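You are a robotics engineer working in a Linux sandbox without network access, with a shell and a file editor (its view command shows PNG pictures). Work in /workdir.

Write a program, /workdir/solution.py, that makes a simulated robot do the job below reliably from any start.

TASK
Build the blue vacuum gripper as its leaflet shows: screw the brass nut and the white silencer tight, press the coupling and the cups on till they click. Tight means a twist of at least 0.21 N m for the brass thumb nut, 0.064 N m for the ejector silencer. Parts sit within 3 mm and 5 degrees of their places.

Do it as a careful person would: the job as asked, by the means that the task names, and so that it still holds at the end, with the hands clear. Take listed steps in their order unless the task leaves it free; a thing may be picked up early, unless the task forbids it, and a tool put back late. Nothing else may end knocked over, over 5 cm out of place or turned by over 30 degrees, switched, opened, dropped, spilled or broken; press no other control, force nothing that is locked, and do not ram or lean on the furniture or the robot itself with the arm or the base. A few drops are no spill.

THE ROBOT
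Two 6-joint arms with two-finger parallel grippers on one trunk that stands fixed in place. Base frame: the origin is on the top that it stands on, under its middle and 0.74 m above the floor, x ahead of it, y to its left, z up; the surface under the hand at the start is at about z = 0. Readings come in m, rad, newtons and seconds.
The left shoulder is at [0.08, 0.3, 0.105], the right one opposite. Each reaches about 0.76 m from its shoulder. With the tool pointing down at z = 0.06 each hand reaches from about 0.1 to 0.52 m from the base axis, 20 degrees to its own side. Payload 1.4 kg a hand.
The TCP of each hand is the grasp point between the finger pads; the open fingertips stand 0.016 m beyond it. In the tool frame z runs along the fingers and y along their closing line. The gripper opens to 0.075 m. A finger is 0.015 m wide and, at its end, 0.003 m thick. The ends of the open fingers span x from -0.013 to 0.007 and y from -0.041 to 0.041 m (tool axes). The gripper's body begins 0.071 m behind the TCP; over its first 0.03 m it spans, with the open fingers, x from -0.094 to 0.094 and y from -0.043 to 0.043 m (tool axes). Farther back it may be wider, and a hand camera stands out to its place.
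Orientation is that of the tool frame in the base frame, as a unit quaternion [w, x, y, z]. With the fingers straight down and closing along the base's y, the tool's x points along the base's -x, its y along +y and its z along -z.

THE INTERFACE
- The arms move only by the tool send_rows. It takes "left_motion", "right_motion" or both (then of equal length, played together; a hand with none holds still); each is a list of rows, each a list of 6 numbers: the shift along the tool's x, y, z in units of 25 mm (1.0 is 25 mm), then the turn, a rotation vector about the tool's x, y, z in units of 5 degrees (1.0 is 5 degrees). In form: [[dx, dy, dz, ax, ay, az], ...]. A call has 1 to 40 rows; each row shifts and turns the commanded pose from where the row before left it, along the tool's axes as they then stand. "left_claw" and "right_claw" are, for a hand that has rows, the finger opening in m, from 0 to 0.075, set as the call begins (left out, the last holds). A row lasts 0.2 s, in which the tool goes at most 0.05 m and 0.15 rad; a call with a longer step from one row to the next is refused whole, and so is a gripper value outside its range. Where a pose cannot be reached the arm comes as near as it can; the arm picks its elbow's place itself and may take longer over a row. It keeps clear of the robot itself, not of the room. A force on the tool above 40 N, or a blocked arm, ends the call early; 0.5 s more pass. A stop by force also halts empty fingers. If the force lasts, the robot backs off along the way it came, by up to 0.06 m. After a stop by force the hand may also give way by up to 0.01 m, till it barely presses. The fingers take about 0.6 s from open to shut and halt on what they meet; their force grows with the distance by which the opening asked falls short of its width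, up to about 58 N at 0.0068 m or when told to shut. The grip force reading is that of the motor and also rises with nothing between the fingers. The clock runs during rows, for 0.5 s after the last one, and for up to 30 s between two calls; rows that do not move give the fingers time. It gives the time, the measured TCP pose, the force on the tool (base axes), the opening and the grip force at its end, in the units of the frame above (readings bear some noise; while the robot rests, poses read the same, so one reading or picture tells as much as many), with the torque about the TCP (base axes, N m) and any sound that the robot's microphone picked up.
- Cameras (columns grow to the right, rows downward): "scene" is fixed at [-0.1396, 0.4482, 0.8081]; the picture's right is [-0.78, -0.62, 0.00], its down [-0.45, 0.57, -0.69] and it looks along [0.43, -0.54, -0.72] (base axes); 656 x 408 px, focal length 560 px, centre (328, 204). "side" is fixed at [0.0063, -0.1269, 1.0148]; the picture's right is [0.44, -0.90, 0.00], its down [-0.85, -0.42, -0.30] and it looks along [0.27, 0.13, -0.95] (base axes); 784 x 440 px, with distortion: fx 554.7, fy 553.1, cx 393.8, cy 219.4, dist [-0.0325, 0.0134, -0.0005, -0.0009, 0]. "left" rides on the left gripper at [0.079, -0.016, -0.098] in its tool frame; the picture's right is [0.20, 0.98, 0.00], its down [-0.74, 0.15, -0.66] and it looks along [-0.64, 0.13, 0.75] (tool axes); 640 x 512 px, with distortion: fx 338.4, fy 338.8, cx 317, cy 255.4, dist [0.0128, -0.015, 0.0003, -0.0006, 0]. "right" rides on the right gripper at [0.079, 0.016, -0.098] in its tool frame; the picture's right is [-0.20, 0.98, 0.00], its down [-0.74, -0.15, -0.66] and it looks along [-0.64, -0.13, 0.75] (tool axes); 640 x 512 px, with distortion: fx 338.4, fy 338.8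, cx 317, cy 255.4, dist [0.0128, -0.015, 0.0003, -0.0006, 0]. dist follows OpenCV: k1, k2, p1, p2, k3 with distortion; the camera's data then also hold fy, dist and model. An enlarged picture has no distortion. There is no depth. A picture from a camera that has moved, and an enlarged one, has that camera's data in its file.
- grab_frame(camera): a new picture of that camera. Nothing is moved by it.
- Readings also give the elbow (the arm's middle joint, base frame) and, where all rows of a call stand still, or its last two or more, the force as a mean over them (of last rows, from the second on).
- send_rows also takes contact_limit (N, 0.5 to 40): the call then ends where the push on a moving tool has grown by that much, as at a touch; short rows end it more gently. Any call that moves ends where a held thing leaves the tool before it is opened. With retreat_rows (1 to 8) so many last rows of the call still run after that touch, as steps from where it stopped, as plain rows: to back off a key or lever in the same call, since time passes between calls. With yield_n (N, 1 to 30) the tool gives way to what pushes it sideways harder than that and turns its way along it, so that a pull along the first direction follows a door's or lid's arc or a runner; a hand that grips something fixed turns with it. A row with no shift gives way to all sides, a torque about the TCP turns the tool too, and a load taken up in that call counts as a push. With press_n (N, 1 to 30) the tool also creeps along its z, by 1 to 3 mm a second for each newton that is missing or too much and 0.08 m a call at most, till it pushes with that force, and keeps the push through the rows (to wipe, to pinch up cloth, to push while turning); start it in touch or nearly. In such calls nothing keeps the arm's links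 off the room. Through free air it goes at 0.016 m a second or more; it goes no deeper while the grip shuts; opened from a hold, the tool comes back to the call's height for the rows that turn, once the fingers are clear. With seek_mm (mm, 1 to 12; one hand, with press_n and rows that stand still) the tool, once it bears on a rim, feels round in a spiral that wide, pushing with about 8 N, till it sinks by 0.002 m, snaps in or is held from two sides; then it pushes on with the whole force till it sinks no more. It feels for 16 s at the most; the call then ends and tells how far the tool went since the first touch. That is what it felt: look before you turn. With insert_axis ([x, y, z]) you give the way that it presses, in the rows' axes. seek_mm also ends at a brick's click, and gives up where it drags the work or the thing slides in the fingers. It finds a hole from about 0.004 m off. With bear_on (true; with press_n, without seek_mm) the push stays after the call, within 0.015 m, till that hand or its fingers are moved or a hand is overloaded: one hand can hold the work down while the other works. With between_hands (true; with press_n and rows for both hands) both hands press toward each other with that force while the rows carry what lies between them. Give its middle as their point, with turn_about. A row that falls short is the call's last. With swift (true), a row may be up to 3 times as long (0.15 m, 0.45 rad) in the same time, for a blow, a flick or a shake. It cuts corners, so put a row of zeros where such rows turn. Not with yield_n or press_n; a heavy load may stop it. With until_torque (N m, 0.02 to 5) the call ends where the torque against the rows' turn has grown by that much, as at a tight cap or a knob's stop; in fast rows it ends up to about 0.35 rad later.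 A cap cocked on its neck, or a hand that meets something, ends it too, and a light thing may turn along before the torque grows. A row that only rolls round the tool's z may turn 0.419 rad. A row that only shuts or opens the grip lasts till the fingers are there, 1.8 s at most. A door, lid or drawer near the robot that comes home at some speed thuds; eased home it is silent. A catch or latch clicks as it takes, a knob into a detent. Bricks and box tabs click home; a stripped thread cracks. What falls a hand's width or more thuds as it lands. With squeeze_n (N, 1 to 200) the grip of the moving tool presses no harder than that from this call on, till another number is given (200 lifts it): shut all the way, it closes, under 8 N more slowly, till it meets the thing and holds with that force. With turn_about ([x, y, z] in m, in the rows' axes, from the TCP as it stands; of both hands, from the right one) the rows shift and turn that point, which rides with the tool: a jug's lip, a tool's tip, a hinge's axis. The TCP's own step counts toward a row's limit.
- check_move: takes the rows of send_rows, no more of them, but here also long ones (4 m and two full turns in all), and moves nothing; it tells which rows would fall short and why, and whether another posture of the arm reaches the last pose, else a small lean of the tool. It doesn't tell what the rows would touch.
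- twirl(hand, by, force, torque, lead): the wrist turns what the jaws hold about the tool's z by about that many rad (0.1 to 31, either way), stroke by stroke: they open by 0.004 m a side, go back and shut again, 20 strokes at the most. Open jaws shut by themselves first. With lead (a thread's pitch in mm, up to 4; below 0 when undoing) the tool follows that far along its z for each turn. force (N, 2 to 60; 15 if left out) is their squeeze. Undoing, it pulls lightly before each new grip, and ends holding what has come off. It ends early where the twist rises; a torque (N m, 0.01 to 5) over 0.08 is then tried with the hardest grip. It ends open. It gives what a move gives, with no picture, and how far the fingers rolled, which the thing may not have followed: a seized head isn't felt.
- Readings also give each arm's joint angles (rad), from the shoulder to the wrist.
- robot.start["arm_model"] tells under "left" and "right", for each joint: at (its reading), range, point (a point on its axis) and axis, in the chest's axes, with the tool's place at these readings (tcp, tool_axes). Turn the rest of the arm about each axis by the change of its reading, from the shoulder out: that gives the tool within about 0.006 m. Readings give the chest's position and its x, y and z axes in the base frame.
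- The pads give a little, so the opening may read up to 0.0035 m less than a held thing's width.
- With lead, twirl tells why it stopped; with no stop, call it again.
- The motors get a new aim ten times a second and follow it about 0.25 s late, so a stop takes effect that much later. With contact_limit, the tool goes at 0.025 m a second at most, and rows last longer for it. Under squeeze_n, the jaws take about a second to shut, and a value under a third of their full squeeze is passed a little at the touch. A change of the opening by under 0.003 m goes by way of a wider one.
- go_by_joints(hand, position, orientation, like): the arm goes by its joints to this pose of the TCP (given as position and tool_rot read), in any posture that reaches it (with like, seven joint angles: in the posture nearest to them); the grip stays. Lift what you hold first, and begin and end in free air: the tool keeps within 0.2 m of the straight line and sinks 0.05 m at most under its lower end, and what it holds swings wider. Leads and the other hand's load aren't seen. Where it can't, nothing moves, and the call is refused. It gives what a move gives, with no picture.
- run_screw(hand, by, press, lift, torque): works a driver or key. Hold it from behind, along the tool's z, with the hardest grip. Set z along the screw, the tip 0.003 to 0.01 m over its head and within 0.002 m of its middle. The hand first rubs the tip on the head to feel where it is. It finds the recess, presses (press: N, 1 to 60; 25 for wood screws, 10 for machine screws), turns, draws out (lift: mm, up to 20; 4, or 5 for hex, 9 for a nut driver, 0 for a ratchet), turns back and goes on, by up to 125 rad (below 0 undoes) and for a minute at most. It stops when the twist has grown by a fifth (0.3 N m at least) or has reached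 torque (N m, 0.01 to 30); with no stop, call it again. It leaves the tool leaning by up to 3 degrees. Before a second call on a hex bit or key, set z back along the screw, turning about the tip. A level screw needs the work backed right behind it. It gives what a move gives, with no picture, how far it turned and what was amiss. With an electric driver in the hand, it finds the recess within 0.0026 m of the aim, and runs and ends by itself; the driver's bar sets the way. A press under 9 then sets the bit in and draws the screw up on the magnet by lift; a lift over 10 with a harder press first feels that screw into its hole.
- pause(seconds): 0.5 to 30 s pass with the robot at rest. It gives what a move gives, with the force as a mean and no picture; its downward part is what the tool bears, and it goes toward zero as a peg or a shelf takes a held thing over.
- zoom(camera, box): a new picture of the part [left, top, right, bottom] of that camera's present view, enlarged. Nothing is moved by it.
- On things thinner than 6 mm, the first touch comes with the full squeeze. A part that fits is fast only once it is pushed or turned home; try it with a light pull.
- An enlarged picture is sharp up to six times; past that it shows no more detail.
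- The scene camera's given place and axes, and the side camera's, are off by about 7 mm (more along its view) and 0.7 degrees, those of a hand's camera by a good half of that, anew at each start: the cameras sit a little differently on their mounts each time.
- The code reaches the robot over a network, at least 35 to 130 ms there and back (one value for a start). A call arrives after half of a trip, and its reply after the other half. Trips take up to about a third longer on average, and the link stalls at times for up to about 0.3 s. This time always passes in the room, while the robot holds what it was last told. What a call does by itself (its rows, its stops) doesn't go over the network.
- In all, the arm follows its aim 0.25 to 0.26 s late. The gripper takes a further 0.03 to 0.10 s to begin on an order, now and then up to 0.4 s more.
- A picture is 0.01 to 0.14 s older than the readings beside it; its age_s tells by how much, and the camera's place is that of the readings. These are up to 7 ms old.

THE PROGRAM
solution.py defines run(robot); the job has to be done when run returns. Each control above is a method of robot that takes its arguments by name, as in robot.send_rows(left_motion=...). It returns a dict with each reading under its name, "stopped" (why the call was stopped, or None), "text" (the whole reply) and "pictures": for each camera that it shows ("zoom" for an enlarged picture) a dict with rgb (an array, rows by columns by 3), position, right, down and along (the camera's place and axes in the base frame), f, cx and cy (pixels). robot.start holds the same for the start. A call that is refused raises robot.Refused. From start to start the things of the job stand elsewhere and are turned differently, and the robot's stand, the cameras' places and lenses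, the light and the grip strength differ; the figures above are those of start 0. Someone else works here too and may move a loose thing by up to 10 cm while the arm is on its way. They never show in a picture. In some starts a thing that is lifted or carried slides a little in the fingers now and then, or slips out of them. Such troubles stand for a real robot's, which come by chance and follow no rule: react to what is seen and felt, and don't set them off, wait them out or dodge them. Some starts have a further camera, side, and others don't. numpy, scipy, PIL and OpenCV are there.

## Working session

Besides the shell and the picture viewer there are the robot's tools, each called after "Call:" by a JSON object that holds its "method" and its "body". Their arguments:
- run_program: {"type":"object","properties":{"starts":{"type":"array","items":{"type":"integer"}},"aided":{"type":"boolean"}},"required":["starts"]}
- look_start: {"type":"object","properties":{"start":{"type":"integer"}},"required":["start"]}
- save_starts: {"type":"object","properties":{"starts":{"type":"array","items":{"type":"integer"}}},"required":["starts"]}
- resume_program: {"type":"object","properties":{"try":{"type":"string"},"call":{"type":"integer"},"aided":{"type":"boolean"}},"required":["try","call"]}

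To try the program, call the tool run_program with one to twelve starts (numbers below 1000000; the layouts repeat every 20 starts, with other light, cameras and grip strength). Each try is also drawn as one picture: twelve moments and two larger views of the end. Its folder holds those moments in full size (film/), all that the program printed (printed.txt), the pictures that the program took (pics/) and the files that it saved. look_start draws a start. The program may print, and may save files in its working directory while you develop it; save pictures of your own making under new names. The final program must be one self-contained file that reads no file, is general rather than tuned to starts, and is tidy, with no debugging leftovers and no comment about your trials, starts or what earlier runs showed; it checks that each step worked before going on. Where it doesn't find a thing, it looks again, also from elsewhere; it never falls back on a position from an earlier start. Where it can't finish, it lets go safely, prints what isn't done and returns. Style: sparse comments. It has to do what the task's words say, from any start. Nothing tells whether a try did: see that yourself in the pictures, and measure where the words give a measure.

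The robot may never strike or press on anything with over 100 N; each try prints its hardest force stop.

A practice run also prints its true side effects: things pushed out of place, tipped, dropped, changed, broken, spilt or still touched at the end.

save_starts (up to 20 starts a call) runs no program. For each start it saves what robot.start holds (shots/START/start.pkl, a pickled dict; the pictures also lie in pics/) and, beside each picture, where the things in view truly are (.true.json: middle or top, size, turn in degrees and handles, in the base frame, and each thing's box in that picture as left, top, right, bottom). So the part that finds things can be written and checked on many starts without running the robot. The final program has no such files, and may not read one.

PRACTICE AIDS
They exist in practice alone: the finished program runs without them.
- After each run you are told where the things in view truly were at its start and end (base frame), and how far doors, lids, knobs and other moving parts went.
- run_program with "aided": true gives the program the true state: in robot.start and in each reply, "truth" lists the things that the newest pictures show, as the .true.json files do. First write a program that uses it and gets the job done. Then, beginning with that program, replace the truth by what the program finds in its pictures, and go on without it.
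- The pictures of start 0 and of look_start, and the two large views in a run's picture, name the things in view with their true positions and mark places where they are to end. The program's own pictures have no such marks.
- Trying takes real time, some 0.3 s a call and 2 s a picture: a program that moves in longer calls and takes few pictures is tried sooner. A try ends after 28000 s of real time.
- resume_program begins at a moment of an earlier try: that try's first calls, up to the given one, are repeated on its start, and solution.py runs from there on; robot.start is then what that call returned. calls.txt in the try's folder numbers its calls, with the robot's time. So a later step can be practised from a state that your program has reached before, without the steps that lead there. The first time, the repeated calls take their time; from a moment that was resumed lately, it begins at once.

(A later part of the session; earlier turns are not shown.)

```bash
cd /workdir && for f in p1_geom p2_vision p3_arm p4_cell p5_job; do diff tmp/dev_037/$f.py dev/$f.py; done
```

```text
174a175,180
> def all_round(block):
>     """The box with the edges of all its sides."""
>     uprights = [line_edge(a, b) for a, b in zip(block.corners[:4], block.corners[4:])]
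>     return Block(block.corners, np.vstack([block.lines, block.lines * [1, 1, 0, 1, 1, 1], *uprights]))
> 
> 
293a300
> FALLEN_PLATE = all_round(SHAPES['plate'])
319,325c319,338
< def spot_askew(view, colours, free, others):
<     """The plate where it leans on something or lies on top of it, or None."""
<     shape = SHAPES['plate']
<     pale = cv2.morphologyEx((colours['pale'] & free).astype(np.uint8), cv2.MORPH_OPEN, np.ones((5, 5)))
<     count, labels, stats, centres = cv2.connectedComponentsWithStats(pale)
<     areas = [stats[k, 4] / view.scale(view.on_level(centres[k], 0.03)) ** 2 for k in range(1, count)]
<     if max(areas, default=0) < (30 * MM) ** 2:
---
> def face_poses(view, worth, start, size, dice):
>     """Poses in which a face of the plate, of that size, best covers the pixels that are worth most."""
>     inner = np.c_[np.array(grid(np.linspace(-0.45, 0.45, 4), np.linspace(-0.47, 0.47, 8))).T * size, np.zeros(32)]
>     outer = box(*np.outer(size / MM / 2 + 3, [-1, 1]), (-1, 0)).lines[::3, :3]
>     spread = np.array([0.025, 0.025, 0.015, 0.3, 0.3, 0.4])
>     poses = frame(start) @ spun(np.arange(40) * np.pi / 40)
>     for share in (1, 0.6, 0.4, 0.3, 0.2, 0.15, 0.1, 0.06):
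>         poses = np.concatenate(nudged(poses, dice.normal(size=(50, 40, 6)) * spread * share))
>         inside, outside = (sample(worth, view.pixel(apply(poses, points))).mean(1) for points in (inner, outer))
>         poses = poses[np.argsort(outside - 1.5 * inside)[:40]]
>     return poses[:3]
> 
> 
> def spot_askew(view, pale, free, others, dice):
>     """The plate where it leans on something or stands on its edge, or None. Only what faces up is pale."""
>     opened = cv2.morphologyEx((pale & free).astype(np.uint8), cv2.MORPH_OPEN, np.ones((3, 3)))
>     count, labels, stats, centres = cv2.connectedComponentsWithStats(opened)
>     areas = [stats[k, 4] / view.scale(view.on_level(centres[k], 0.04)) ** 2 for k in range(1, count)]
>     _state['pale'] = opened  #D
>     if max(areas, default=0) < (18 * MM) ** 2:
327,343c340,362
<     k = np.argmax(areas) + 1
<     yaw, pitch, roll, high = grid(np.arange(0, 180, 12), [0, 15, -15, 32, -32], [0, 20, -20], [0, 0.06])
<     poses = spun(yaw * DEG) @ spun(pitch * DEG, AHEAD) @ spun(roll * DEG, SIDEWAYS)
<     poses = shifted(poses, np.outer(high - apply(poses, shape.corners)[..., 2].min(1), UP))
<     colours = {**colours, 'mat': colours['mat'] | colours['blue']}
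<     tries = [match(view, colours, free, Thing('plate', shape, pose), centres[k], stats[k, 2:4]) for pose in poses]
<     fits = []
<     for _, thing in sorted(tries, key=lambda result: -result[0])[:24]:
<         for search, first in ((12 * MM, 8 * MM), (0, 5 * MM), (0, 2.5 * MM)):
<             fit = fit_pose([view], [thing], others, search, (15 * MM, 12 * DEG), first)
<             thing = thing.at(fit.pose)
<         fits.append((fit.support * (fit.count > 70), thing))
<         if fits[-1][0] > 0.8:
<             break
<     support, thing = max(fits, key=lambda result: result[0])
<     note('askew', np.array([f[0] for f in fits]), thing.middle, round(lean(thing.pose) / DEG))  #D
<     return thing if support > 0.6 else None
---
>     middle, worth = centres[np.argmax(areas) + 1], np.where(free, 2.0 * pale - 1, -0.2).astype(np.float32)
>     worth[[0, -1]] = worth[:, [0, -1]] = -0.2
>     worth = cv2.GaussianBlur(worth, (0, 0), 1.5)
> 
>     def fitted(pose):
>         for first in np.array([8, 5, 2.5]) * MM:
>             fit = fit_pose([view], [Thing('plate', FALLEN_PLATE, pose)], others, 0, (15 * MM, 12 * DEG), first)
>             pose = fit.pose
>         facing = abs(unit(view.eye - pose[:3, 3]) @ pose[:3, 2]) > 0.3  # edge on, any two lines would do
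>         return fit.support * (facing and fit.count > 90), pose
> 
>     width, length, height = np.ptp(FALLEN_PLATE.corners, axis=0)
>     guesses = list(face_poses(view, worth, view.on_level(middle, 0.03), np.array([width, length]), dice) @ frame(-UP * height))
>     edge = face_poses(view, worth, view.on_level(middle, 0.06), np.array([height, length]), dice)[0]
>     edge = edge @ spun(np.arctan2(edge[2, 0], edge[2, 2]), SIDEWAYS)
>     guesses += list(edge @ spun(np.arange(50, 131, 20) * DEG, SIDEWAYS) @ frame([width / 2, 0, -height / 2]))
>     fits = [fitted(pose) for pose in guesses]
>     pose = max(fits, key=lambda fit: fit[0])[1]
>     fits += [fitted(pose @ frame(SIDEWAYS * slide * MM)) for slide in (12, -12, 24, -24)]
>     support, pose = max(fits, key=lambda fit: fit[0])
>     note('askew', round(support, 2), len(fits), pose[:3, 3], round(lean(pose) / DEG))  #D
>     _state['askew'] = Fit(pose, support, 0, 0) if support > 0.2 else None  #D
>     return Thing('plate', FALLEN_PLATE, pose, 2.0) if support > 0.65 else None
4a5,7
> SURE = 4.0  # the score of a part that has been fitted in an enlarged picture
> 
> 
294c297
<         if self.fallen and not any(thing.name == 'plate' and thing.score for thing in self.loose):
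---
>         if self.fallen and not any(old.score >= SURE or confirmed(old) for old in self.loose if old.name == 'plate'):
309c312
<         plate = spot_askew(view, colours, free & ~view.cover(own, 3), arm.fingers())
---
>         plate = spot_askew(view, colours['pale'], free & ~view.cover(own, 3), arm.fingers() + self.assembly(), self.dice)
311c314
<             self.loose, plate.score = loose + [plate], 2.0
---
>             self.loose = loose + [plate]
25c25
<     'plate': Kind([(0, 0, 5)], 8.5, 56, 30, 15, topple=0),
---
>     'plate': Kind([(0, 0, 5)], 8.5, 56, 30, 15, topple=60),
54c54,55
<         turn = swing(hold[:3, 0], SIDEWAYS * np.sign(hold[1, 0])) @ hold[:3, :3]
---
>         across = hold[:3, 2 if endwise(hold) else 0]
>         turn = swing(across, SIDEWAYS * np.sign(across[1])) @ hold[:3, :3]
113c114
<     def grips(self, thing, point, yaws, opening, extra=0.0):
---
>     def grips(self, thing, point, yaws, opening, extra=0.0, level=np.eye(3)):
115c116
<         point, level = apply(thing.pose, point), thing.pose[:3, :3] if thing.name == 'plate' else np.eye(3)
---
>         point = apply(thing.pose, point)
136a138,147
>     def plate_grips(self, thing):
>         """The ways of taking the plate: across its width, or by its upper edge where it stands steeply."""
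>         point, opening, level = UP * PART['plate'].grip, PART['plate'].opening, thing.pose[:3, :3]
>         if attitude(thing.pose) == 1:
>             upper = np.sign(level[2, 0])
>             point, opening = thing.shape.centre + upper * 22 * MM * AHEAD, 26 * MM
>             level = level @ rot(upper * 90 * DEG * SIDEWAYS)
>         for off in np.array([0, 14, -14, 28, -28]) * MM:
>             yield from self.grips(thing, point + off * SIDEWAYS, np.c_[[-90, 90]] * DEG, opening, 333 * abs(off), level)
> 
141,143c152
<             yaws = np.array([[-90], [90]]) * DEG
<             return (plan for off in (0, 14, -14, 28, -28)
<                     for plan in self.grips(thing, [0, off * MM, kind.grip], yaws, kind.opening, abs(off) / 3))
---
>             return self.plate_grips(thing)
248a258,270
>     def blocker(self, thing):
>         """A loose neighbour that has to go before the hands can get at a part, or None."""
>         everything = self.loose
>         gaps = {other: thing.shape.gap(apply(inverse(thing.pose), other.middle)) for other in everything
>                 if other is not thing and other.name in PART}
>         try:
>             for other in [None] + sorted((other for other in gaps if gaps[other] < 0.06), key=gaps.get):
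>                 self.loose = [kept for kept in self.loose if kept is not other]
>                 if any(self.grasps(thing)):
>                     return other
>         finally:
>             self.loose = everything
> 
259a282,287
>             other = self.blocker(thing)
>             for ways in self.relays(other, attitude(other.pose)) if other else []:
>                 if ways and flat_distance(ways[0].rest, thing.pose) > thing.shape.reach + 0.07:
>                     note('PLAN', other.name, 'clearing', other.middle, ways[0].arm.side, 'tilt 0', ways[0].rest[:3, 3])  #D
>                     return other, ways[0]
>         for thing in things:
292c320
<             thing.pose, thing.score = fit.pose, 4.0
---
>             thing.pose, thing.score = fit.pose, SURE
301c329
<         thing.score = 4.0 * found
---
>         thing.score = SURE * found
376c404
<         self.release(arm, thing.top + 5 * MM)
---
>         self.release(arm, thing.at(plan.release).top + 5 * MM)
```

```bash
cd /workdir && cat dev/p1_geom.py
```

```text
"""Builds the four-cup vacuum gripper: stems, clamp plate, nut, silencer, coupling, cups."""
from dataclasses import dataclass, replace
from functools import partial
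from itertools import product

import cv2
import numpy as np
from scipy.spatial import ConvexHull
from scipy.spatial.transform import Rotation

MM = 1e-3
DEG = np.pi / 180
AHEAD, SIDEWAYS, UP = np.eye(3)


class Trouble(Exception):
    """A step did not work and may be tried again."""


# ---------------------------------------------------------------- frames (most take stacks too)

SKEW = np.cross(np.eye(3), np.eye(3)[:, None]).reshape(3, 9)


def norm(vector):
    return np.sqrt(np.square(vector).sum(-1))


def unit(vector):
    return vector / np.maximum(norm(vector), 1e-12)[..., None]


def skew(vector):
    return (vector @ SKEW).reshape(np.shape(vector)[:-1] + (3, 3))


def cross(a, b):
    return (skew(a) @ np.asarray(b)[..., None])[..., 0]


def rot(vector):
    angle = np.maximum(norm(vector), 1e-9)[..., None, None]
    k = skew(vector) / angle
    return np.eye(3) + np.sin(angle) * k + (1 - np.cos(angle)) * k @ k


def rotvec(turn):
    sine = turn.reshape(turn.shape[:-2] + (9,)) @ SKEW.T / 2
    size = np.maximum(norm(sine), 1e-12)
    return sine * (np.arctan2(size, (np.trace(turn, axis1=-2, axis2=-1) - 1) / 2) / size)[..., None]


def squared(axes):
    """The turn nearest to three rounded axes."""
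    u, _, v = np.linalg.svd(np.array(axes).T)
    return u @ v


def swing(a, b):
    """The shortest turn that takes direction a to direction b."""
    axis = cross(a, b)
    return rot(unit(axis) * np.arctan2(norm(axis), np.dot(a, b)))


def frame(position=(0, 0, 0), turn=np.eye(3)):
    pose = np.zeros(np.broadcast_shapes(np.shape(position)[:-1], turn.shape[:-2]) + (4, 4))
    pose[..., :3, :3], pose[..., :3, 3], pose[..., 3, 3] = turn, position, 1
    return pose


def spun(angle, axis=UP):
    return frame(turn=rot(np.multiply.outer(angle, axis)))


def inverse(pose):
    turn = pose[..., :3, :3].swapaxes(-1, -2)
    return frame(-(turn @ pose[..., :3, 3:])[..., 0], turn)


def apply(pose, points):
    points = np.asarray(points, float)
    origin = pose[..., None, :3, 3] if pose.ndim > 2 and points.ndim > 1 else pose[..., :3, 3]
    return points @ pose[..., :3, :3].swapaxes(-1, -2) + origin


def nudged(pose, step):
    """The pose shifted by step[:3] and turned about its origin by step[3:], in base axes."""
    return frame(pose[..., :3, 3] + step[..., :3], rot(step[..., 3:]) @ pose[..., :3, :3])


def shifted(pose, shift):
    return frame(pose[..., :3, 3] + shift, pose[..., :3, :3])


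def difference(pose, origin):
    turn = pose[..., :3, :3] @ origin[..., :3, :3].swapaxes(-1, -2)
    return np.concatenate([pose[..., :3, 3] - origin[..., :3, 3], rotvec(turn)], -1)


def steps(start, goal, count):
    way = difference(goal, start)
    return list(nudged(start, np.linspace(way / count, way, count)))


def lean(pose):
    return np.arccos(np.clip(pose[..., 2, 2], -1, 1))


def attitude(pose):
    """0 for upright, 1 for lying, 2 for upside down."""
    return np.digitize(lean(pose), [40 * DEG, 140 * DEG])


def flat_distance(a, b):
    return norm(a[..., :2, 3] - b[..., :2, 3])


def hand_pose(yaw, tilt=0.0, position=(0, 0, 0)):
    """Fingers down, the camera looking along yaw; a positive tilt points the fingers that way too."""
    return frame(position) @ spun(yaw) @ spun(np.pi - tilt, SIDEWAYS)


def grid(*ranges):
    return [values.ravel() for values in np.meshgrid(*ranges, indexing='ij')]


# ---------------------------------------------------------------- shapes

def line_edge(a, b, spacing=3 * MM):
    """An edge is rows of point and tangent."""
    count = max(2, int(norm(b - a) / spacing))
    share = (np.arange(count)[:, None] + 0.5) / count
    return np.c_[a + share * (b - a), np.tile(unit(b - a), (count, 1))]


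def circle_edge(centre, radius, count=0):
    count = count or int(np.clip(radius / MM * 4, 12, 48))
    a = np.arange(count) * 2 * np.pi / count
    return np.c_[centre + radius * np.c_[np.cos(a), np.sin(a), 0 * a], -np.sin(a), np.cos(a), 0 * a]


class Block:
    """A convex solid."""

    def __init__(self, corners, edges=None, colour=None):
        self.corners = np.array(corners, float)
        self.planes = np.unique(ConvexHull(self.corners).equations.round(9), axis=0)
        self.centre = self.corners.mean(0)
        self.reach = norm(self.corners - self.centre).max()
        self.height = self.corners[:, 2].max()
        self.lines = edges
        self.pieces = [(self.corners, colour)]

    def gap(self, points):
        return (points @ self.planes[:, :3].T + self.planes[:, 3]).max(-1)

    def contains(self, points):
        return self.gap(points) < -0.2 * MM

    def edges(self, eye):
        return self.lines

    def rests(self):
        return spun(np.arange(0, 180, 10) * DEG)


def box(x, y, z, holes=(), colour=None):
    """A box from ranges in mm, with the outline of its top and of the holes (x, y, radius) in it."""
    ring = np.array([(x[0], y[0], z[1]), (x[1], y[0], z[1]), (x[1], y[1], z[1]), (x[0], y[1], z[1])]) * MM
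    edges = [line_edge(ring[i - 1], ring[i]) for i in range(4)]
    edges += [circle_edge(np.array([a, b, z[1]]) * MM, r * MM) for a, b, r in holes]
    return Block(np.r_[ring, ring - UP * (z[1] - z[0]) * MM], np.vstack(edges), colour)


def all_round(block):
    """The box with the edges of all its sides."""
    uprights = [line_edge(a, b) for a, b in zip(block.corners[:4], block.corners[4:])]
    return Block(block.corners, np.vstack([block.lines, block.lines * [1, 1, 0, 1, 1, 1], *uprights]))


class Lathe:
    """A solid of revolution: its profile is (radius, height) in mm, from the foot up."""

    def __init__(self, profile, rims=(), marks=(), colours=((np.inf, None),)):
        self.radii, self.heights = np.array(profile, float).T * MM
        self.radius, self.height = self.radii.max(), self.heights[-1]
        self.centre = UP * self.height / 2
        self.reach = np.hypot(self.radius, self.height / 2)
        rings = [(self.radii[i], self.heights[i]) for i in rims] + [(r * MM, z * MM) for r, z in marks]
        self.rings = [circle_edge(UP * z, r) for r, z in rings]
        self.steps = np.flatnonzero(np.diff(self.heights) > 0)
        self.pieces = []
        for i in self.steps:
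            ends = [circle_edge(UP * self.heights[k], self.radii[k], 20)[:, :3] for k in (i, i + 1)]
            colour = next(name for top, name in colours if self.heights[i] < top * MM - 1e-6)
            self.pieces.append((np.vstack(ends), colour))
        self.corners = np.vstack([points for points, _ in self.pieces])

    def gap(self, points):
        i, z = self.steps, points[..., 2:]
        out = norm(points[..., :2])[..., None] - np.maximum(self.radii[i], self.radii[i + 1])
        over = np.maximum(self.heights[i] - z, z - self.heights[i + 1])
        return (np.hypot(np.maximum(out, 0), np.maximum(over, 0)) + np.minimum(np.maximum(out, over), 0)).min(-1)

    def contains(self, points):
        z = points[..., 2]
        inside = norm(points[..., :2]) < np.interp(z, self.heights, self.radii) - 0.1 * MM
        return inside & (z > self.heights[0] + 0.1 * MM) & (z < self.height - 0.1 * MM)

    def edges(self, eye):
        found = list(self.rings)
        for i in np.flatnonzero(np.diff(self.heights) > 1.9 * MM):
            (r0, r1), (z0, z1) = self.radii[i:i + 2], self.heights[i:i + 2]
            cosine = (r0 + (r1 - r0) / (z1 - z0) * (eye[2] - z0)) / max(np.hypot(*eye[:2]), 1e-6)
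            if abs(cosine) < 0.95:
                for angle in np.arctan2(eye[1], eye[0]) + np.arccos(cosine) * np.array([1, -1]):
                    out = np.array([np.cos(angle), np.sin(angle), 0])
                    found.append(line_edge(out * r0 + UP * z0, out * r1 + UP * z1, MM))
        return np.vstack(found)

    def rests(self):
        """The poses in which it can lie with its middle over the origin, the upright one first."""
        section = np.r_[np.c_[self.radii, self.heights], np.c_[-self.radii, self.heights]] - self.centre[1:]
        hull, poses = ConvexHull(section), []
        for ends, (out, along, offset) in sorted(zip(hull.simplices, hull.equations), key=lambda side: side[1][1]):
            span = section[ends] @ [-along, out]
            if out > -1e-6 and span.min() < 0 < span.max() and np.ptp(span) > 7 * MM:
                pose = frame(-offset * UP) @ spun(np.arctan2(out, -along), SIDEWAYS) @ frame(-self.centre)
                poses += list(spun(np.arange(0, 360, 15 if out > 0.1 else 360) * DEG) @ pose)
        return np.array(poses)


class Balls:
    def __init__(self, centres, radii):
        self.centres, self.radii = centres, radii
        self.centre = centres.mean(0)
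        self.reach = (norm(centres - self.centre) + radii).max()
        shell = unit(np.array(grid(*[(-1, 0, 1)] * 3)).T)
        self.pieces = [(centre + 1.05 * radius * shell, None) for centre, radius in zip(centres, radii)]

    def gap(self, points):
        return (norm(points[..., None, :] - self.centres) - self.radii).min(-1)


@dataclass(eq=False)
class Thing:
    name: str
    shape: object
    pose: np.ndarray
    score: float = 0.0

    @property
    def middle(self):
        return apply(self.pose, self.shape.centre)

    @property
    def top(self):
        return apply(self.pose, self.shape.corners)[:, 2].max()

    def at(self, pose):
        return Thing(self.name, self.shape, pose, self.score)


def clearance(points, radii, things, floor=0.0, most=30 * MM):
    """For each set of balls, the least gap to the things or to a floor."""
    gaps = np.minimum(points[..., 2] - radii - floor, most)
    for thing in things:
        near = norm(points - thing.middle) < thing.shape.reach + radii + most
        if near.any():
            gap = thing.shape.gap(apply(inverse(thing.pose), points[near])) - np.broadcast_to(radii, near.shape)[near]
            gaps[near] = np.minimum(gaps[near], gap)
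    return gaps.min(-1)


def leaflet(foot, right, left):
    """A card that leans back from its foot, with its prop."""
    corners = [(foot + x, y, z) for y in (right, left) for x, z in ((0, -44), (130, 225), (205, -44))]
    return Thing('leaflet', Block(np.array(corners) * MM), frame())


SOCKETS = [(x, y) for x in (17, -17) for y in (45, -45)]
PORT_Y = 86
BODY_TOP = 44 * MM

SHAPES = {
    'stem': Lathe([(4, 0), (5, 1), (5, 12), (9, 12), (9, 17), (6, 17), (6, 35.5), (4.8, 39), (3.5, 39), (3.5, 46),
                   (2.5, 47)], rims=(1, 3, 4, 7), marks=[(1.5, 47)], colours=[(99, 'brass')]),
    'plate': box((-28, 28), (-58, 58), (0, 9), [(x, y, 6.5) for x, y in SOCKETS] + [(0, 0, 4.5)], 'pale'),
    'nut': Lathe([(8, 0), (8, 4.5), (14.4, 4.5), (14.4, 15)], rims=(0, 2, 3), marks=[(4.5, 15), (4.5, 0)],
                 colours=[(99, 'brass')]),
    'coupling': Lathe([(8.1, 0), (8.45, 0.4), (8.45, 19.3), (6, 19.3), (6, 20.3), (7.5, 20.3), (7.5, 23.3), (7, 23.9)],
                      rims=(1, 2, 5, 6), marks=[(2.95, 23.9), (4.25, 0)], colours=[(20, 'dark'), (99, 'blue')]),
    'silencer': Lathe([(9, 0), (9, 9.5), (8.6, 9.5), (8.6, 27), (7.1, 29)], rims=(0, 2, 3, 4),
                      colours=[(9.5, 'dark'), (99, 'pale')]),
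    'cup': Lathe([(9, 0), (9, 10), (12.5, 14), (12.5, 15), (9, 19), (13, 23), (13, 24)], rims=(0, 2, 5, 6),
                 colours=[(99, 'orange')]),
    'rack': box((-40, 40), (-40, 40), (0, 18), colour='pale'),
}
FLAT = ('plate', 'rack')
FALLEN_PLATE = all_round(SHAPES['plate'])
RESTS = {name: shape.rests() for name, shape in SHAPES.items()}

# The body and what stands around it, in the frame of the middle of the body's top.
BODY = [
    Thing('body', box((-33, 33), (-100, 100), (-18, 0), [(x, y, 5.4) for x, y in SOCKETS]), frame()),
    Thing('stud', Lathe([(3.9, 0), (3.9, 23.5), (3, 25)], rims=(2,)), frame()),
    Thing('nipple', Lathe([(9, 0), (9, 1.5), (8, 3), (4, 3), (4, 11.5), (2.7, 13)], marks=[(1.9, 13)]),
          frame([0, PORT_Y * MM, 0])),
    Thing('port', Lathe([(9, 0), (9, 1.5), (8, 3), (3.9, 3), (3.9, 9), (3, 11)], rims=(5,)),
          frame([0, -PORT_Y * MM, 0])),
]
STAND = [Thing('stand', box(*ranges), frame())
         for ranges in (((-51, 51), (-70, 70), (-44, -33)), ((-28, 28), (-28, 28), (-33, -18)))]
NEIGHBOURS = [Thing('neighbour', box(*ranges), frame())
              for ranges in (((-250, 190), (345, 900), (-44, 10)), ((-500, -30), (-900, -372), (-44, 35)))]
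NEIGHBOURS += [leaflet(-46, -885, -413), leaflet(170, 408, 875)]
TAPES = np.array([-323, 311]) * MM
POLE = Thing('pole', Lathe([(50, 0), (50, 40), (42, 40), (42, 85), (24, 85), (24, 900)]), frame())
BACK = Thing('back', box((-400, -35), (-130, 130), (0, 600)), frame())  # no arm reaches round the pole
```

```bash
cd /workdir && cat dev/p2_vision.py
```

```text
# ---------------------------------------------------------------- seeing

class View:
    """A picture with the pose of its camera."""

    def __init__(self, picture, pose=None):
        axes = [picture['right'], picture['down'], picture['along']]
        self.pose = frame(picture['position'], squared(axes)) if pose is None else pose
        self.focal = np.array([picture['f'], picture.get('fy', picture['f'])])
        self.centre = np.array([picture['cx'], picture['cy']])
        self.dist = np.array(picture.get('dist', np.zeros(5)))
        self.size = np.array(picture['rgb'].shape[1::-1])
        smooth = cv2.GaussianBlur(picture['rgb'].astype(np.float32), (0, 0), 0.7)
        red, green, blue = np.moveaxis(np.log(smooth + 8), -1, 0)
        self.tones = np.dstack([(red + green + blue) / 3, red - green, blue - green])
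        self.signal = np.sqrt(smooth + 8)

    @property
    def eye(self):
        return self.pose[:3, 3]

    def bend(self, n):
        k1, k2, p1, p2, k3 = self.dist
        x, y = n[..., 0], n[..., 1]
        r = np.minimum(x * x + y * y, 2.0)
        gain = 1 + r * (k1 + r * (k2 + r * k3))
        return np.stack([x * gain + 2 * p1 * x * y + p2 * (r + 2 * x * x),
                         y * gain + 2 * p2 * x * y + p1 * (r + 2 * y * y)], -1)

    def depth(self, points):
        return (points - self.eye) @ self.pose[:3, 2]

    def pixel(self, points):
        local = (points - self.eye) @ self.pose[:3, :3]
        return self.bend(np.clip(local[..., :2] / np.maximum(local[..., 2:], 5 * MM), -9, 9)) * self.focal + self.centre

    def ray(self, pixels):
        target = (np.asarray(pixels, float) - self.centre) / self.focal
        n = target
        for _ in range(4):
            n = n + target - self.bend(n)
        return np.concatenate([n, np.ones_like(n[..., :1])], -1) @ self.pose[:3, :3].T

    def on_level(self, pixels, height):
        ray = self.ray(pixels)
        return self.eye + ray * (height - self.eye[2]) / np.minimum(ray[..., 2:], -1e-3)

    def shows(self, pixels, border=3):
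        return ((pixels > border) & (pixels < self.size - 1 - border)).all(-1)

    def lookup(self, mask, points, border=3):
        """Which of the points fall on the mask."""
        pixels = self.pixel(points)
        u, v = np.moveaxis(np.clip(pixels, 0, self.size - 1).astype(int), -1, 0)
        return self.shows(pixels, border) & (self.depth(points) > 0.05) & mask[v, u]

    def scale(self, point):
        """Pixels to the metre at that point."""
        return self.focal[0] / max(self.depth(point), 0.02)

    def colours(self):
        light, red, blue = np.moveaxis(cv2.GaussianBlur(self.tones, (0, 0), 0.6), -1, 0)
        mat = (red < -0.22) & (red > -0.65) & (blue < 0.05) & (blue > -0.35)
        level = 4.6
        if (mat & (light > 4)).mean() > 0.05:
            level, mat_red, mat_blue = np.median(self.tones[mat & (light > 4)], axis=0)
            red, blue = red - mat_red - 0.38, blue - mat_blue - 0.13
        warm = red + 0.5 * blue
        dark = light < level - 0.8
        return {'brass': (blue < -0.42) & (warm < 0),
                'orange': (red > 0.3) & (warm >= 0),
                'blue': (blue > 0.17) & (red < -0.4),
                'pale': (np.abs(red + 0.03) < 0.17) & (np.abs(blue) < 0.2) & (light > level - 0.6),
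                'dark': dark,
                'mat': (np.abs(red + 0.38) < 0.15) & (np.abs(blue + 0.13) < 0.17) & ~dark}

    def draw(self, canvas, points, value=1, corner=(0, 0)):
        if len(points):
            hull = cv2.convexHull(((self.pixel(points) - corner) * 8).round().astype(np.int32))
            cv2.fillConvexPoly(canvas, hull, value, shift=3)

    def cover(self, things, margin=0):
        canvas = np.zeros(self.size[::-1], np.uint8)
        for thing in things:
            for points, _ in thing.shape.pieces:
                self.draw(canvas, in_front(self, apply(thing.pose, points)))
        return cv2.dilate(canvas, np.ones((2 * margin + 1,) * 2, np.uint8)) > 0


def in_front(view, points, near=0.02):
    """The corners of a convex solid, cut off where it reaches behind the camera."""
    depth = view.depth(points) - near
    front, back = points[depth > 0], points[depth <= 0]
    share = (depth[depth > 0][:, None] / (depth[depth > 0][:, None] - depth[depth <= 0]))[..., None]
    return np.r_[front, (front[:, None] + share * (back - front[:, None])).reshape(-1, 3)]


def sample(image, pixels):
    pixels = pixels.astype(np.float32)
    return cv2.remap(image, pixels[..., 0], pixels[..., 1], cv2.INTER_LINEAR, borderMode=cv2.BORDER_REPLICATE)


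def hidden(points, eye, things, margin=0.0):
    """Which points lie behind one of the things, seen from the eye."""
    covered = np.zeros(len(points), bool)
    way = unit(eye - points)
    for thing in things:
        along = ((thing.middle - points) * way).sum(1)
        miss = norm(points + along[:, None] * way - thing.middle)
        reach = thing.shape.reach + margin
        near = np.flatnonzero(~covered & (miss < reach) & (along > -reach))
        if len(near):
            first = np.maximum(along[near] - reach, 0.4 * MM + 2 * margin)
            last = np.minimum(along[near] + reach, norm(eye - points[near]))
            steps = first[:, None] + (last - first)[:, None] * np.linspace(0, 1, 60)
            local = apply(inverse(thing.pose), points[near, None] + steps[..., None] * way[near, None])
            inside = thing.shape.gap(local) < margin if margin else thing.shape.contains(local)
            covered[near] = inside.any(1)
    return covered


def outline(view, things, others):
    """The visible edges of the things: points, their pixels and the normals in the picture."""
    points, ahead = [], []
    for thing in things:
        edges = thing.shape.edges(apply(inverse(thing.pose), view.eye))
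        points.append(apply(thing.pose, edges[:, :3]))
        ahead.append(apply(thing.pose, edges[:, :3] + 0.1 * MM * edges[:, 3:]))
    points, ahead = np.vstack(points), np.vstack(ahead)
    pixels = view.pixel(points)
    keep = view.shows(pixels) & (view.depth(points) > 0.03)
    keep[keep] = ~hidden(points[keep], view.eye, things)
    keep[keep] = ~hidden(points[keep], view.eye, others, 0.8 * MM)
    tangents = unit(view.pixel(ahead[keep]) - pixels[keep])
    return points[keep], pixels[keep], tangents[:, ::-1] * [-1, 1]


def best_shift(view, pixels, normals, reach):
    """The shift in the picture, up to reach pixels, that lays an outline on the most edges, and its worth."""
    step = max(1.0, reach / 14)
    signal = cv2.GaussianBlur(view.signal, (0, 0), 0.6 * step)
    grid = np.arange(-reach, reach + 0.1, step)
    shifts = np.stack(np.meshgrid(grid, grid), -1).reshape(-1, 2)
    spots = pixels + shifts[:, None]
    change = norm(sample(signal, spots + normals * step) - sample(signal, spots - normals * step))
    score = (change / (change + 1.0)).mean(1) * (1 - 0.1 * (shifts ** 2).sum(1) / reach ** 2)
    return shifts[np.argmax(score)], score.max()


def find_edges(view, pixels, normals, reach):
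    """For each point, the offset along its normal of the likeliest edge, and that edge's strength."""
    offsets = np.arange(-int(reach) - 2, int(reach) + 2.1, 0.5)
    spots = pixels[:, None] + normals[:, None] * offsets[:, None]
    side = normals[:, None, ::-1] * [-1, 1]
    profile = sum(sample(view.signal, spots + k * side) for k in (-1.5, 0, 1.5)) / 3
    change = norm(profile[:, 4:] - profile[:, :-4])
    left, mid, right = change[:, :-2], change[:, 1:-1], change[:, 2:]
    offsets = offsets[3:-3]
    worth = np.sqrt(mid) * ((mid >= left) & (mid > right)) * np.exp(-0.7 * (offsets / reach) ** 2)
    k = np.argmax(worth, axis=1)
    a, b, c = (values[np.arange(len(k)), k] for values in (left, mid, right))
    between = np.clip(0.25 * (a - c) / np.minimum(a - 2 * b + c, -1e-6), -0.25, 0.25)
    return offsets[k] + between, b * (worth.max(1) > 0)


@dataclass
class Fit:
    pose: np.ndarray
    support: float
    count: int
    information: np.ndarray


def fit_pose(views, things, others=(), search=4 * MM, spread=(4 * MM, 4 * DEG), first=1.5 * MM):
    """Lays the edges of rigidly joined things on the pictures and gives the pose of the first."""
    start = pose = things[0].pose
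    origin = inverse(start)
    prior = np.diag(1 / np.repeat(spread, 3) ** 2) if len(spread) == 2 else np.diag(1 / np.square(spread))

    def outlines():
        return [(view, *outline(view, placed(things, pose @ origin), others)) for view in views]

    view, points, pixels, normals = outlines()[0]
    if search and len(points) > 8:
        middle = points.mean(0)
        shift = best_shift(view, pixels, normals, search * view.scale(middle))[0] / view.scale(middle)
        start = pose = shifted(pose, view.pose[:3, :2] @ shift)
    support, count, information = 0.0, 0, np.zeros((6, 6))
    for reach in first * np.array([1, 0.6, 0.35, 0.2, 0.2]):
        matches = []
        for view, points, pixels, normals in outlines():
            if len(points):
                span = max(reach * view.scale(points.mean(0)), 1.5)
                offsets, strength = find_edges(view, pixels, normals, span)
                matches.append((view, apply(inverse(pose), points), pixels + normals * offsets[:, None], normals,
                                np.clip(strength / 0.4 - 0.4, 0, 1), np.full(len(points), max(span / 3, 0.5))))
        if sum(len(match[1]) for match in matches) < 12:
            return Fit(pose, 0.0, 0, information)
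        trust, width = (np.concatenate([match[k] for match in matches]) for k in (4, 5))

        def errors(at):
            return np.concatenate([((view.pixel(apply(at, local)) - seen) * normals).sum(1)
                                   for view, local, seen, normals, *_ in matches])

        slope = (np.array([errors(at) for at in nudged(pose, np.eye(6) * 1e-6)]) - errors(pose)).T / 1e-6
        for _ in range(4):
            error = errors(pose)
            weight = trust / (1 + (error / width) ** 2) ** 2 / (3 * width) ** 2
            information = slope.T @ (weight[:, None] * slope)
            pull = slope.T @ (weight * error) + prior @ difference(pose, start)
            pose = nudged(pose, -np.linalg.solve(information + prior, pull))
        good = (trust > 0.3) & (np.abs(errors(pose)) < 1.5 * width)
        support, count = good.mean(), int(good.sum())
    return Fit(pose, support, count, information)


def search_pose(view, things, others):
    """As fit_pose, from a guess that may be centimetres and some degrees off."""
    start = things[0].pose
    points, _, normals = outline(view, things, others)
    if len(points) < 30:
        return Fit(start, 0.0, 0, np.zeros((6, 6)))
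    scale, guesses = view.scale(points.mean(0)), []
    for yaw, nearer in zip(*grid(np.arange(-9, 10, 3) * DEG, [-14 * MM, 0, 14 * MM])):
        pose = nudged(start, np.r_[unit(view.eye - points.mean(0)) * nearer, UP * yaw])
        pixels = view.pixel(apply(pose @ inverse(start), points[::2]))
        shift, worth = best_shift(view, pixels, normals[::2], 28 * MM * scale)
        guesses.append((worth, shifted(pose, view.pose[:3, :2] @ shift / scale)))
    fits = []
    for _, pose in sorted(guesses, key=lambda guess: -guess[0])[:8]:
        for first in (7 * MM, 3 * MM):
            fit = fit_pose([view], placed(things, pose @ inverse(start)), others, 0, (10 * MM, 4 * DEG), first)
            pose = fit.pose
        fits.append(fit)
        if fit.support > 0.7:
            break
    return max(fits, key=lambda fit: fit.support)


def placed(things, pose):
    return [thing.at(pose @ thing.pose) for thing in things]


def silhouette(view, thing, corner, size):
    """For each of the thing's colours, where it shows in a window of the picture."""
    canvas = np.zeros(size[::-1], np.uint8)
    pieces = [(apply(thing.pose, points), colour) for points, colour in thing.shape.pieces]
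    names = sorted({colour for _, colour in pieces})
    for points, colour in sorted(pieces, key=lambda piece: -norm(piece[0].mean(0) - view.eye)):
        view.draw(canvas, points, names.index(colour) + 1, corner)
    return {name: canvas == k + 1 for k, name in enumerate(names)}


def match(view, colours, free, thing, middle, extent):
    """Slides a resting part over a blob of colour; gives how well it explains it, and where."""
    level = thing.middle[2]
    thing = thing.at(shifted(thing.pose, view.on_level(middle, level) - thing.middle))
    pixels = view.pixel(apply(thing.pose, thing.shape.corners))
    corner, size = np.floor(pixels.min(0)).astype(int) - 1, np.ceil(np.ptp(pixels, axis=0)).astype(int) + 3
    if size.max() > 500:
        return -np.inf, thing
    slide = np.maximum(np.abs(extent - size) // 2, size // 4) + 3
    window = np.stack(np.meshgrid(*[np.arange(c - s, c + n + s) for c, n, s in zip(corner, size, slide)]), -1)
    inside = view.shows(window, 0)
    x, y = np.moveaxis(np.clip(window, 0, view.size - 1), -1, 0)
    gain = 0
    for colour, mask in silhouette(view, thing, corner, size).items():
        worth = np.where(colours[colour][y, x], 1, np.where(colours['mat'][y, x], -1, -0.2)) * (inside & free[y, x])
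        gain = gain + cv2.matchTemplate(worth.astype(np.float32), mask.astype(np.float32), cv2.TM_CCORR)
    _, best, _, at = cv2.minMaxLoc(gain)
    thing.pose = shifted(thing.pose, view.on_level(view.pixel(thing.middle) + at - slide, level) - thing.middle)
    return best * (1.12 if lean(thing.pose) < 0.1 else 1), thing


KINDS = {'pale': ('plate', 'rack', 'silencer'), 'orange': ('cup',), 'brass': ('stem', 'nut'),
         'blue': ('coupling',), 'dark': ('coupling',)}


def spot(view, colours, free, ground):
    """The parts that stand out from the ground, as far as the free pixels of a picture show them."""
    found, free = [], free.copy()
    for colour, names in KINDS.items():
        left = (cv2.morphologyEx(colours[colour].astype(np.uint8), cv2.MORPH_OPEN, np.ones((3, 3))) > 0) & ground
        for _ in range(12):
            count, labels, stats, centres = cv2.connectedComponentsWithStats((left & free).astype(np.uint8))
            areas = [stats[k, 4] / view.scale(view.on_level(centres[k], 0.015)) ** 2 * (stats[k, 4] > 20)
                     for k in range(1, count)]
            if max(areas, default=0) < (8 * MM) ** 2:
                break
            blob = labels == np.argmax(areas) + 1
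            pixels = np.argwhere(blob)[:, ::-1]
            extent, usable = np.ptp(pixels, axis=0), free & ground if colour == 'pale' else free
            tries = [match(view, colours, usable, Thing(name, SHAPES[name], rest), pixels.mean(0), extent)
                     for name in names for rest in RESTS[name]]
            tries = [match(view, colours, usable, thing, view.pixel(thing.middle), extent)
                     for _, thing in sorted(tries, key=lambda result: -result[0])[:8]]
            thing = max(tries, key=lambda result: result[0])[1]
            shown = silhouette(view, thing, (0, 0), view.size)
            whole = np.any(list(shown.values()), axis=0)
            grown = cv2.dilate(whole.astype(np.uint8), np.ones((7, 7))) > 0
            right, area = np.array([((mask & usable & colours[name]).sum(), (mask & usable).sum())
                                    for name, mask in shown.items()]).T
            visible = (whole & usable).sum() / max(whole.sum(), 1)
            in_frame = view.shows(view.pixel(apply(thing.pose, thing.shape.corners)), 0).mean()
            fill = right.sum() / max(area.sum(), 1) * (right >= 0.25 * area).all()
            spill = (colours[colour] & ground & grown & ~whole).sum() / max((grown & ~whole).sum(), 1)
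            note('blob', colour, thing.name, round(lean(thing.pose) / DEG), thing.middle, np.array([fill, spill, visible, in_frame]), level=2)  #D
            if fill > 0.55 and spill < 0.45 and visible * in_frame > 0.6:
                thing.score = fill * (visible * in_frame) ** 2 * view.scale(thing.middle) * MM
                found.append(thing)
                free &= ~grown
            if thing not in found or not (blob & whole).any():
                left &= ~blob
    return found


def face_poses(view, worth, start, size, dice):
    """Poses in which a face of the plate, of that size, best covers the pixels that are worth most."""
    inner = np.c_[np.array(grid(np.linspace(-0.45, 0.45, 4), np.linspace(-0.47, 0.47, 8))).T * size, np.zeros(32)]
    outer = box(*np.outer(size / MM / 2 + 3, [-1, 1]), (-1, 0)).lines[::3, :3]
    spread = np.array([0.025, 0.025, 0.015, 0.3, 0.3, 0.4])
    poses = frame(start) @ spun(np.arange(40) * np.pi / 40)
    for share in (1, 0.6, 0.4, 0.3, 0.2, 0.15, 0.1, 0.06):
        poses = np.concatenate(nudged(poses, dice.normal(size=(50, 40, 6)) * spread * share))
        inside, outside = (sample(worth, view.pixel(apply(poses, points))).mean(1) for points in (inner, outer))
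        poses = poses[np.argsort(outside - 1.5 * inside)[:40]]
    return poses[:3]


def spot_askew(view, pale, free, others, dice):
    """The plate where it leans on something or stands on its edge, or None. Only what faces up is pale."""
    opened = cv2.morphologyEx((pale & free).astype(np.uint8), cv2.MORPH_OPEN, np.ones((3, 3)))
    count, labels, stats, centres = cv2.connectedComponentsWithStats(opened)
    areas = [stats[k, 4] / view.scale(view.on_level(centres[k], 0.04)) ** 2 for k in range(1, count)]
    _state['pale'] = opened  #D
    if max(areas, default=0) < (18 * MM) ** 2:
        return None
    middle, worth = centres[np.argmax(areas) + 1], np.where(free, 2.0 * pale - 1, -0.2).astype(np.float32)
    worth[[0, -1]] = worth[:, [0, -1]] = -0.2
    worth = cv2.GaussianBlur(worth, (0, 0), 1.5)

    def fitted(pose):
        for first in np.array([8, 5, 2.5]) * MM:
            fit = fit_pose([view], [Thing('plate', FALLEN_PLATE, pose)], others, 0, (15 * MM, 12 * DEG), first)
            pose = fit.pose
        facing = abs(unit(view.eye - pose[:3, 3]) @ pose[:3, 2]) > 0.3  # edge on, any two lines would do
        return fit.support * (facing and fit.count > 90), pose

    width, length, height = np.ptp(FALLEN_PLATE.corners, axis=0)
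    guesses = list(face_poses(view, worth, view.on_level(middle, 0.03), np.array([width, length]), dice) @ frame(-UP * height))
    edge = face_poses(view, worth, view.on_level(middle, 0.06), np.array([height, length]), dice)[0]
    edge = edge @ spun(np.arctan2(edge[2, 0], edge[2, 2]), SIDEWAYS)
    guesses += list(edge @ spun(np.arange(50, 131, 20) * DEG, SIDEWAYS) @ frame([width / 2, 0, -height / 2]))
    fits = [fitted(pose) for pose in guesses]
    pose = max(fits, key=lambda fit: fit[0])[1]
    fits += [fitted(pose @ frame(SIDEWAYS * slide * MM)) for slide in (12, -12, 24, -24)]
    support, pose = max(fits, key=lambda fit: fit[0])
    note('askew', round(support, 2), len(fits), pose[:3, 3], round(lean(pose) / DEG))  #D
    _state['askew'] = Fit(pose, support, 0, 0) if support > 0.2 else None  #D
    return Thing('plate', FALLEN_PLATE, pose, 2.0) if support > 0.65 else None
```

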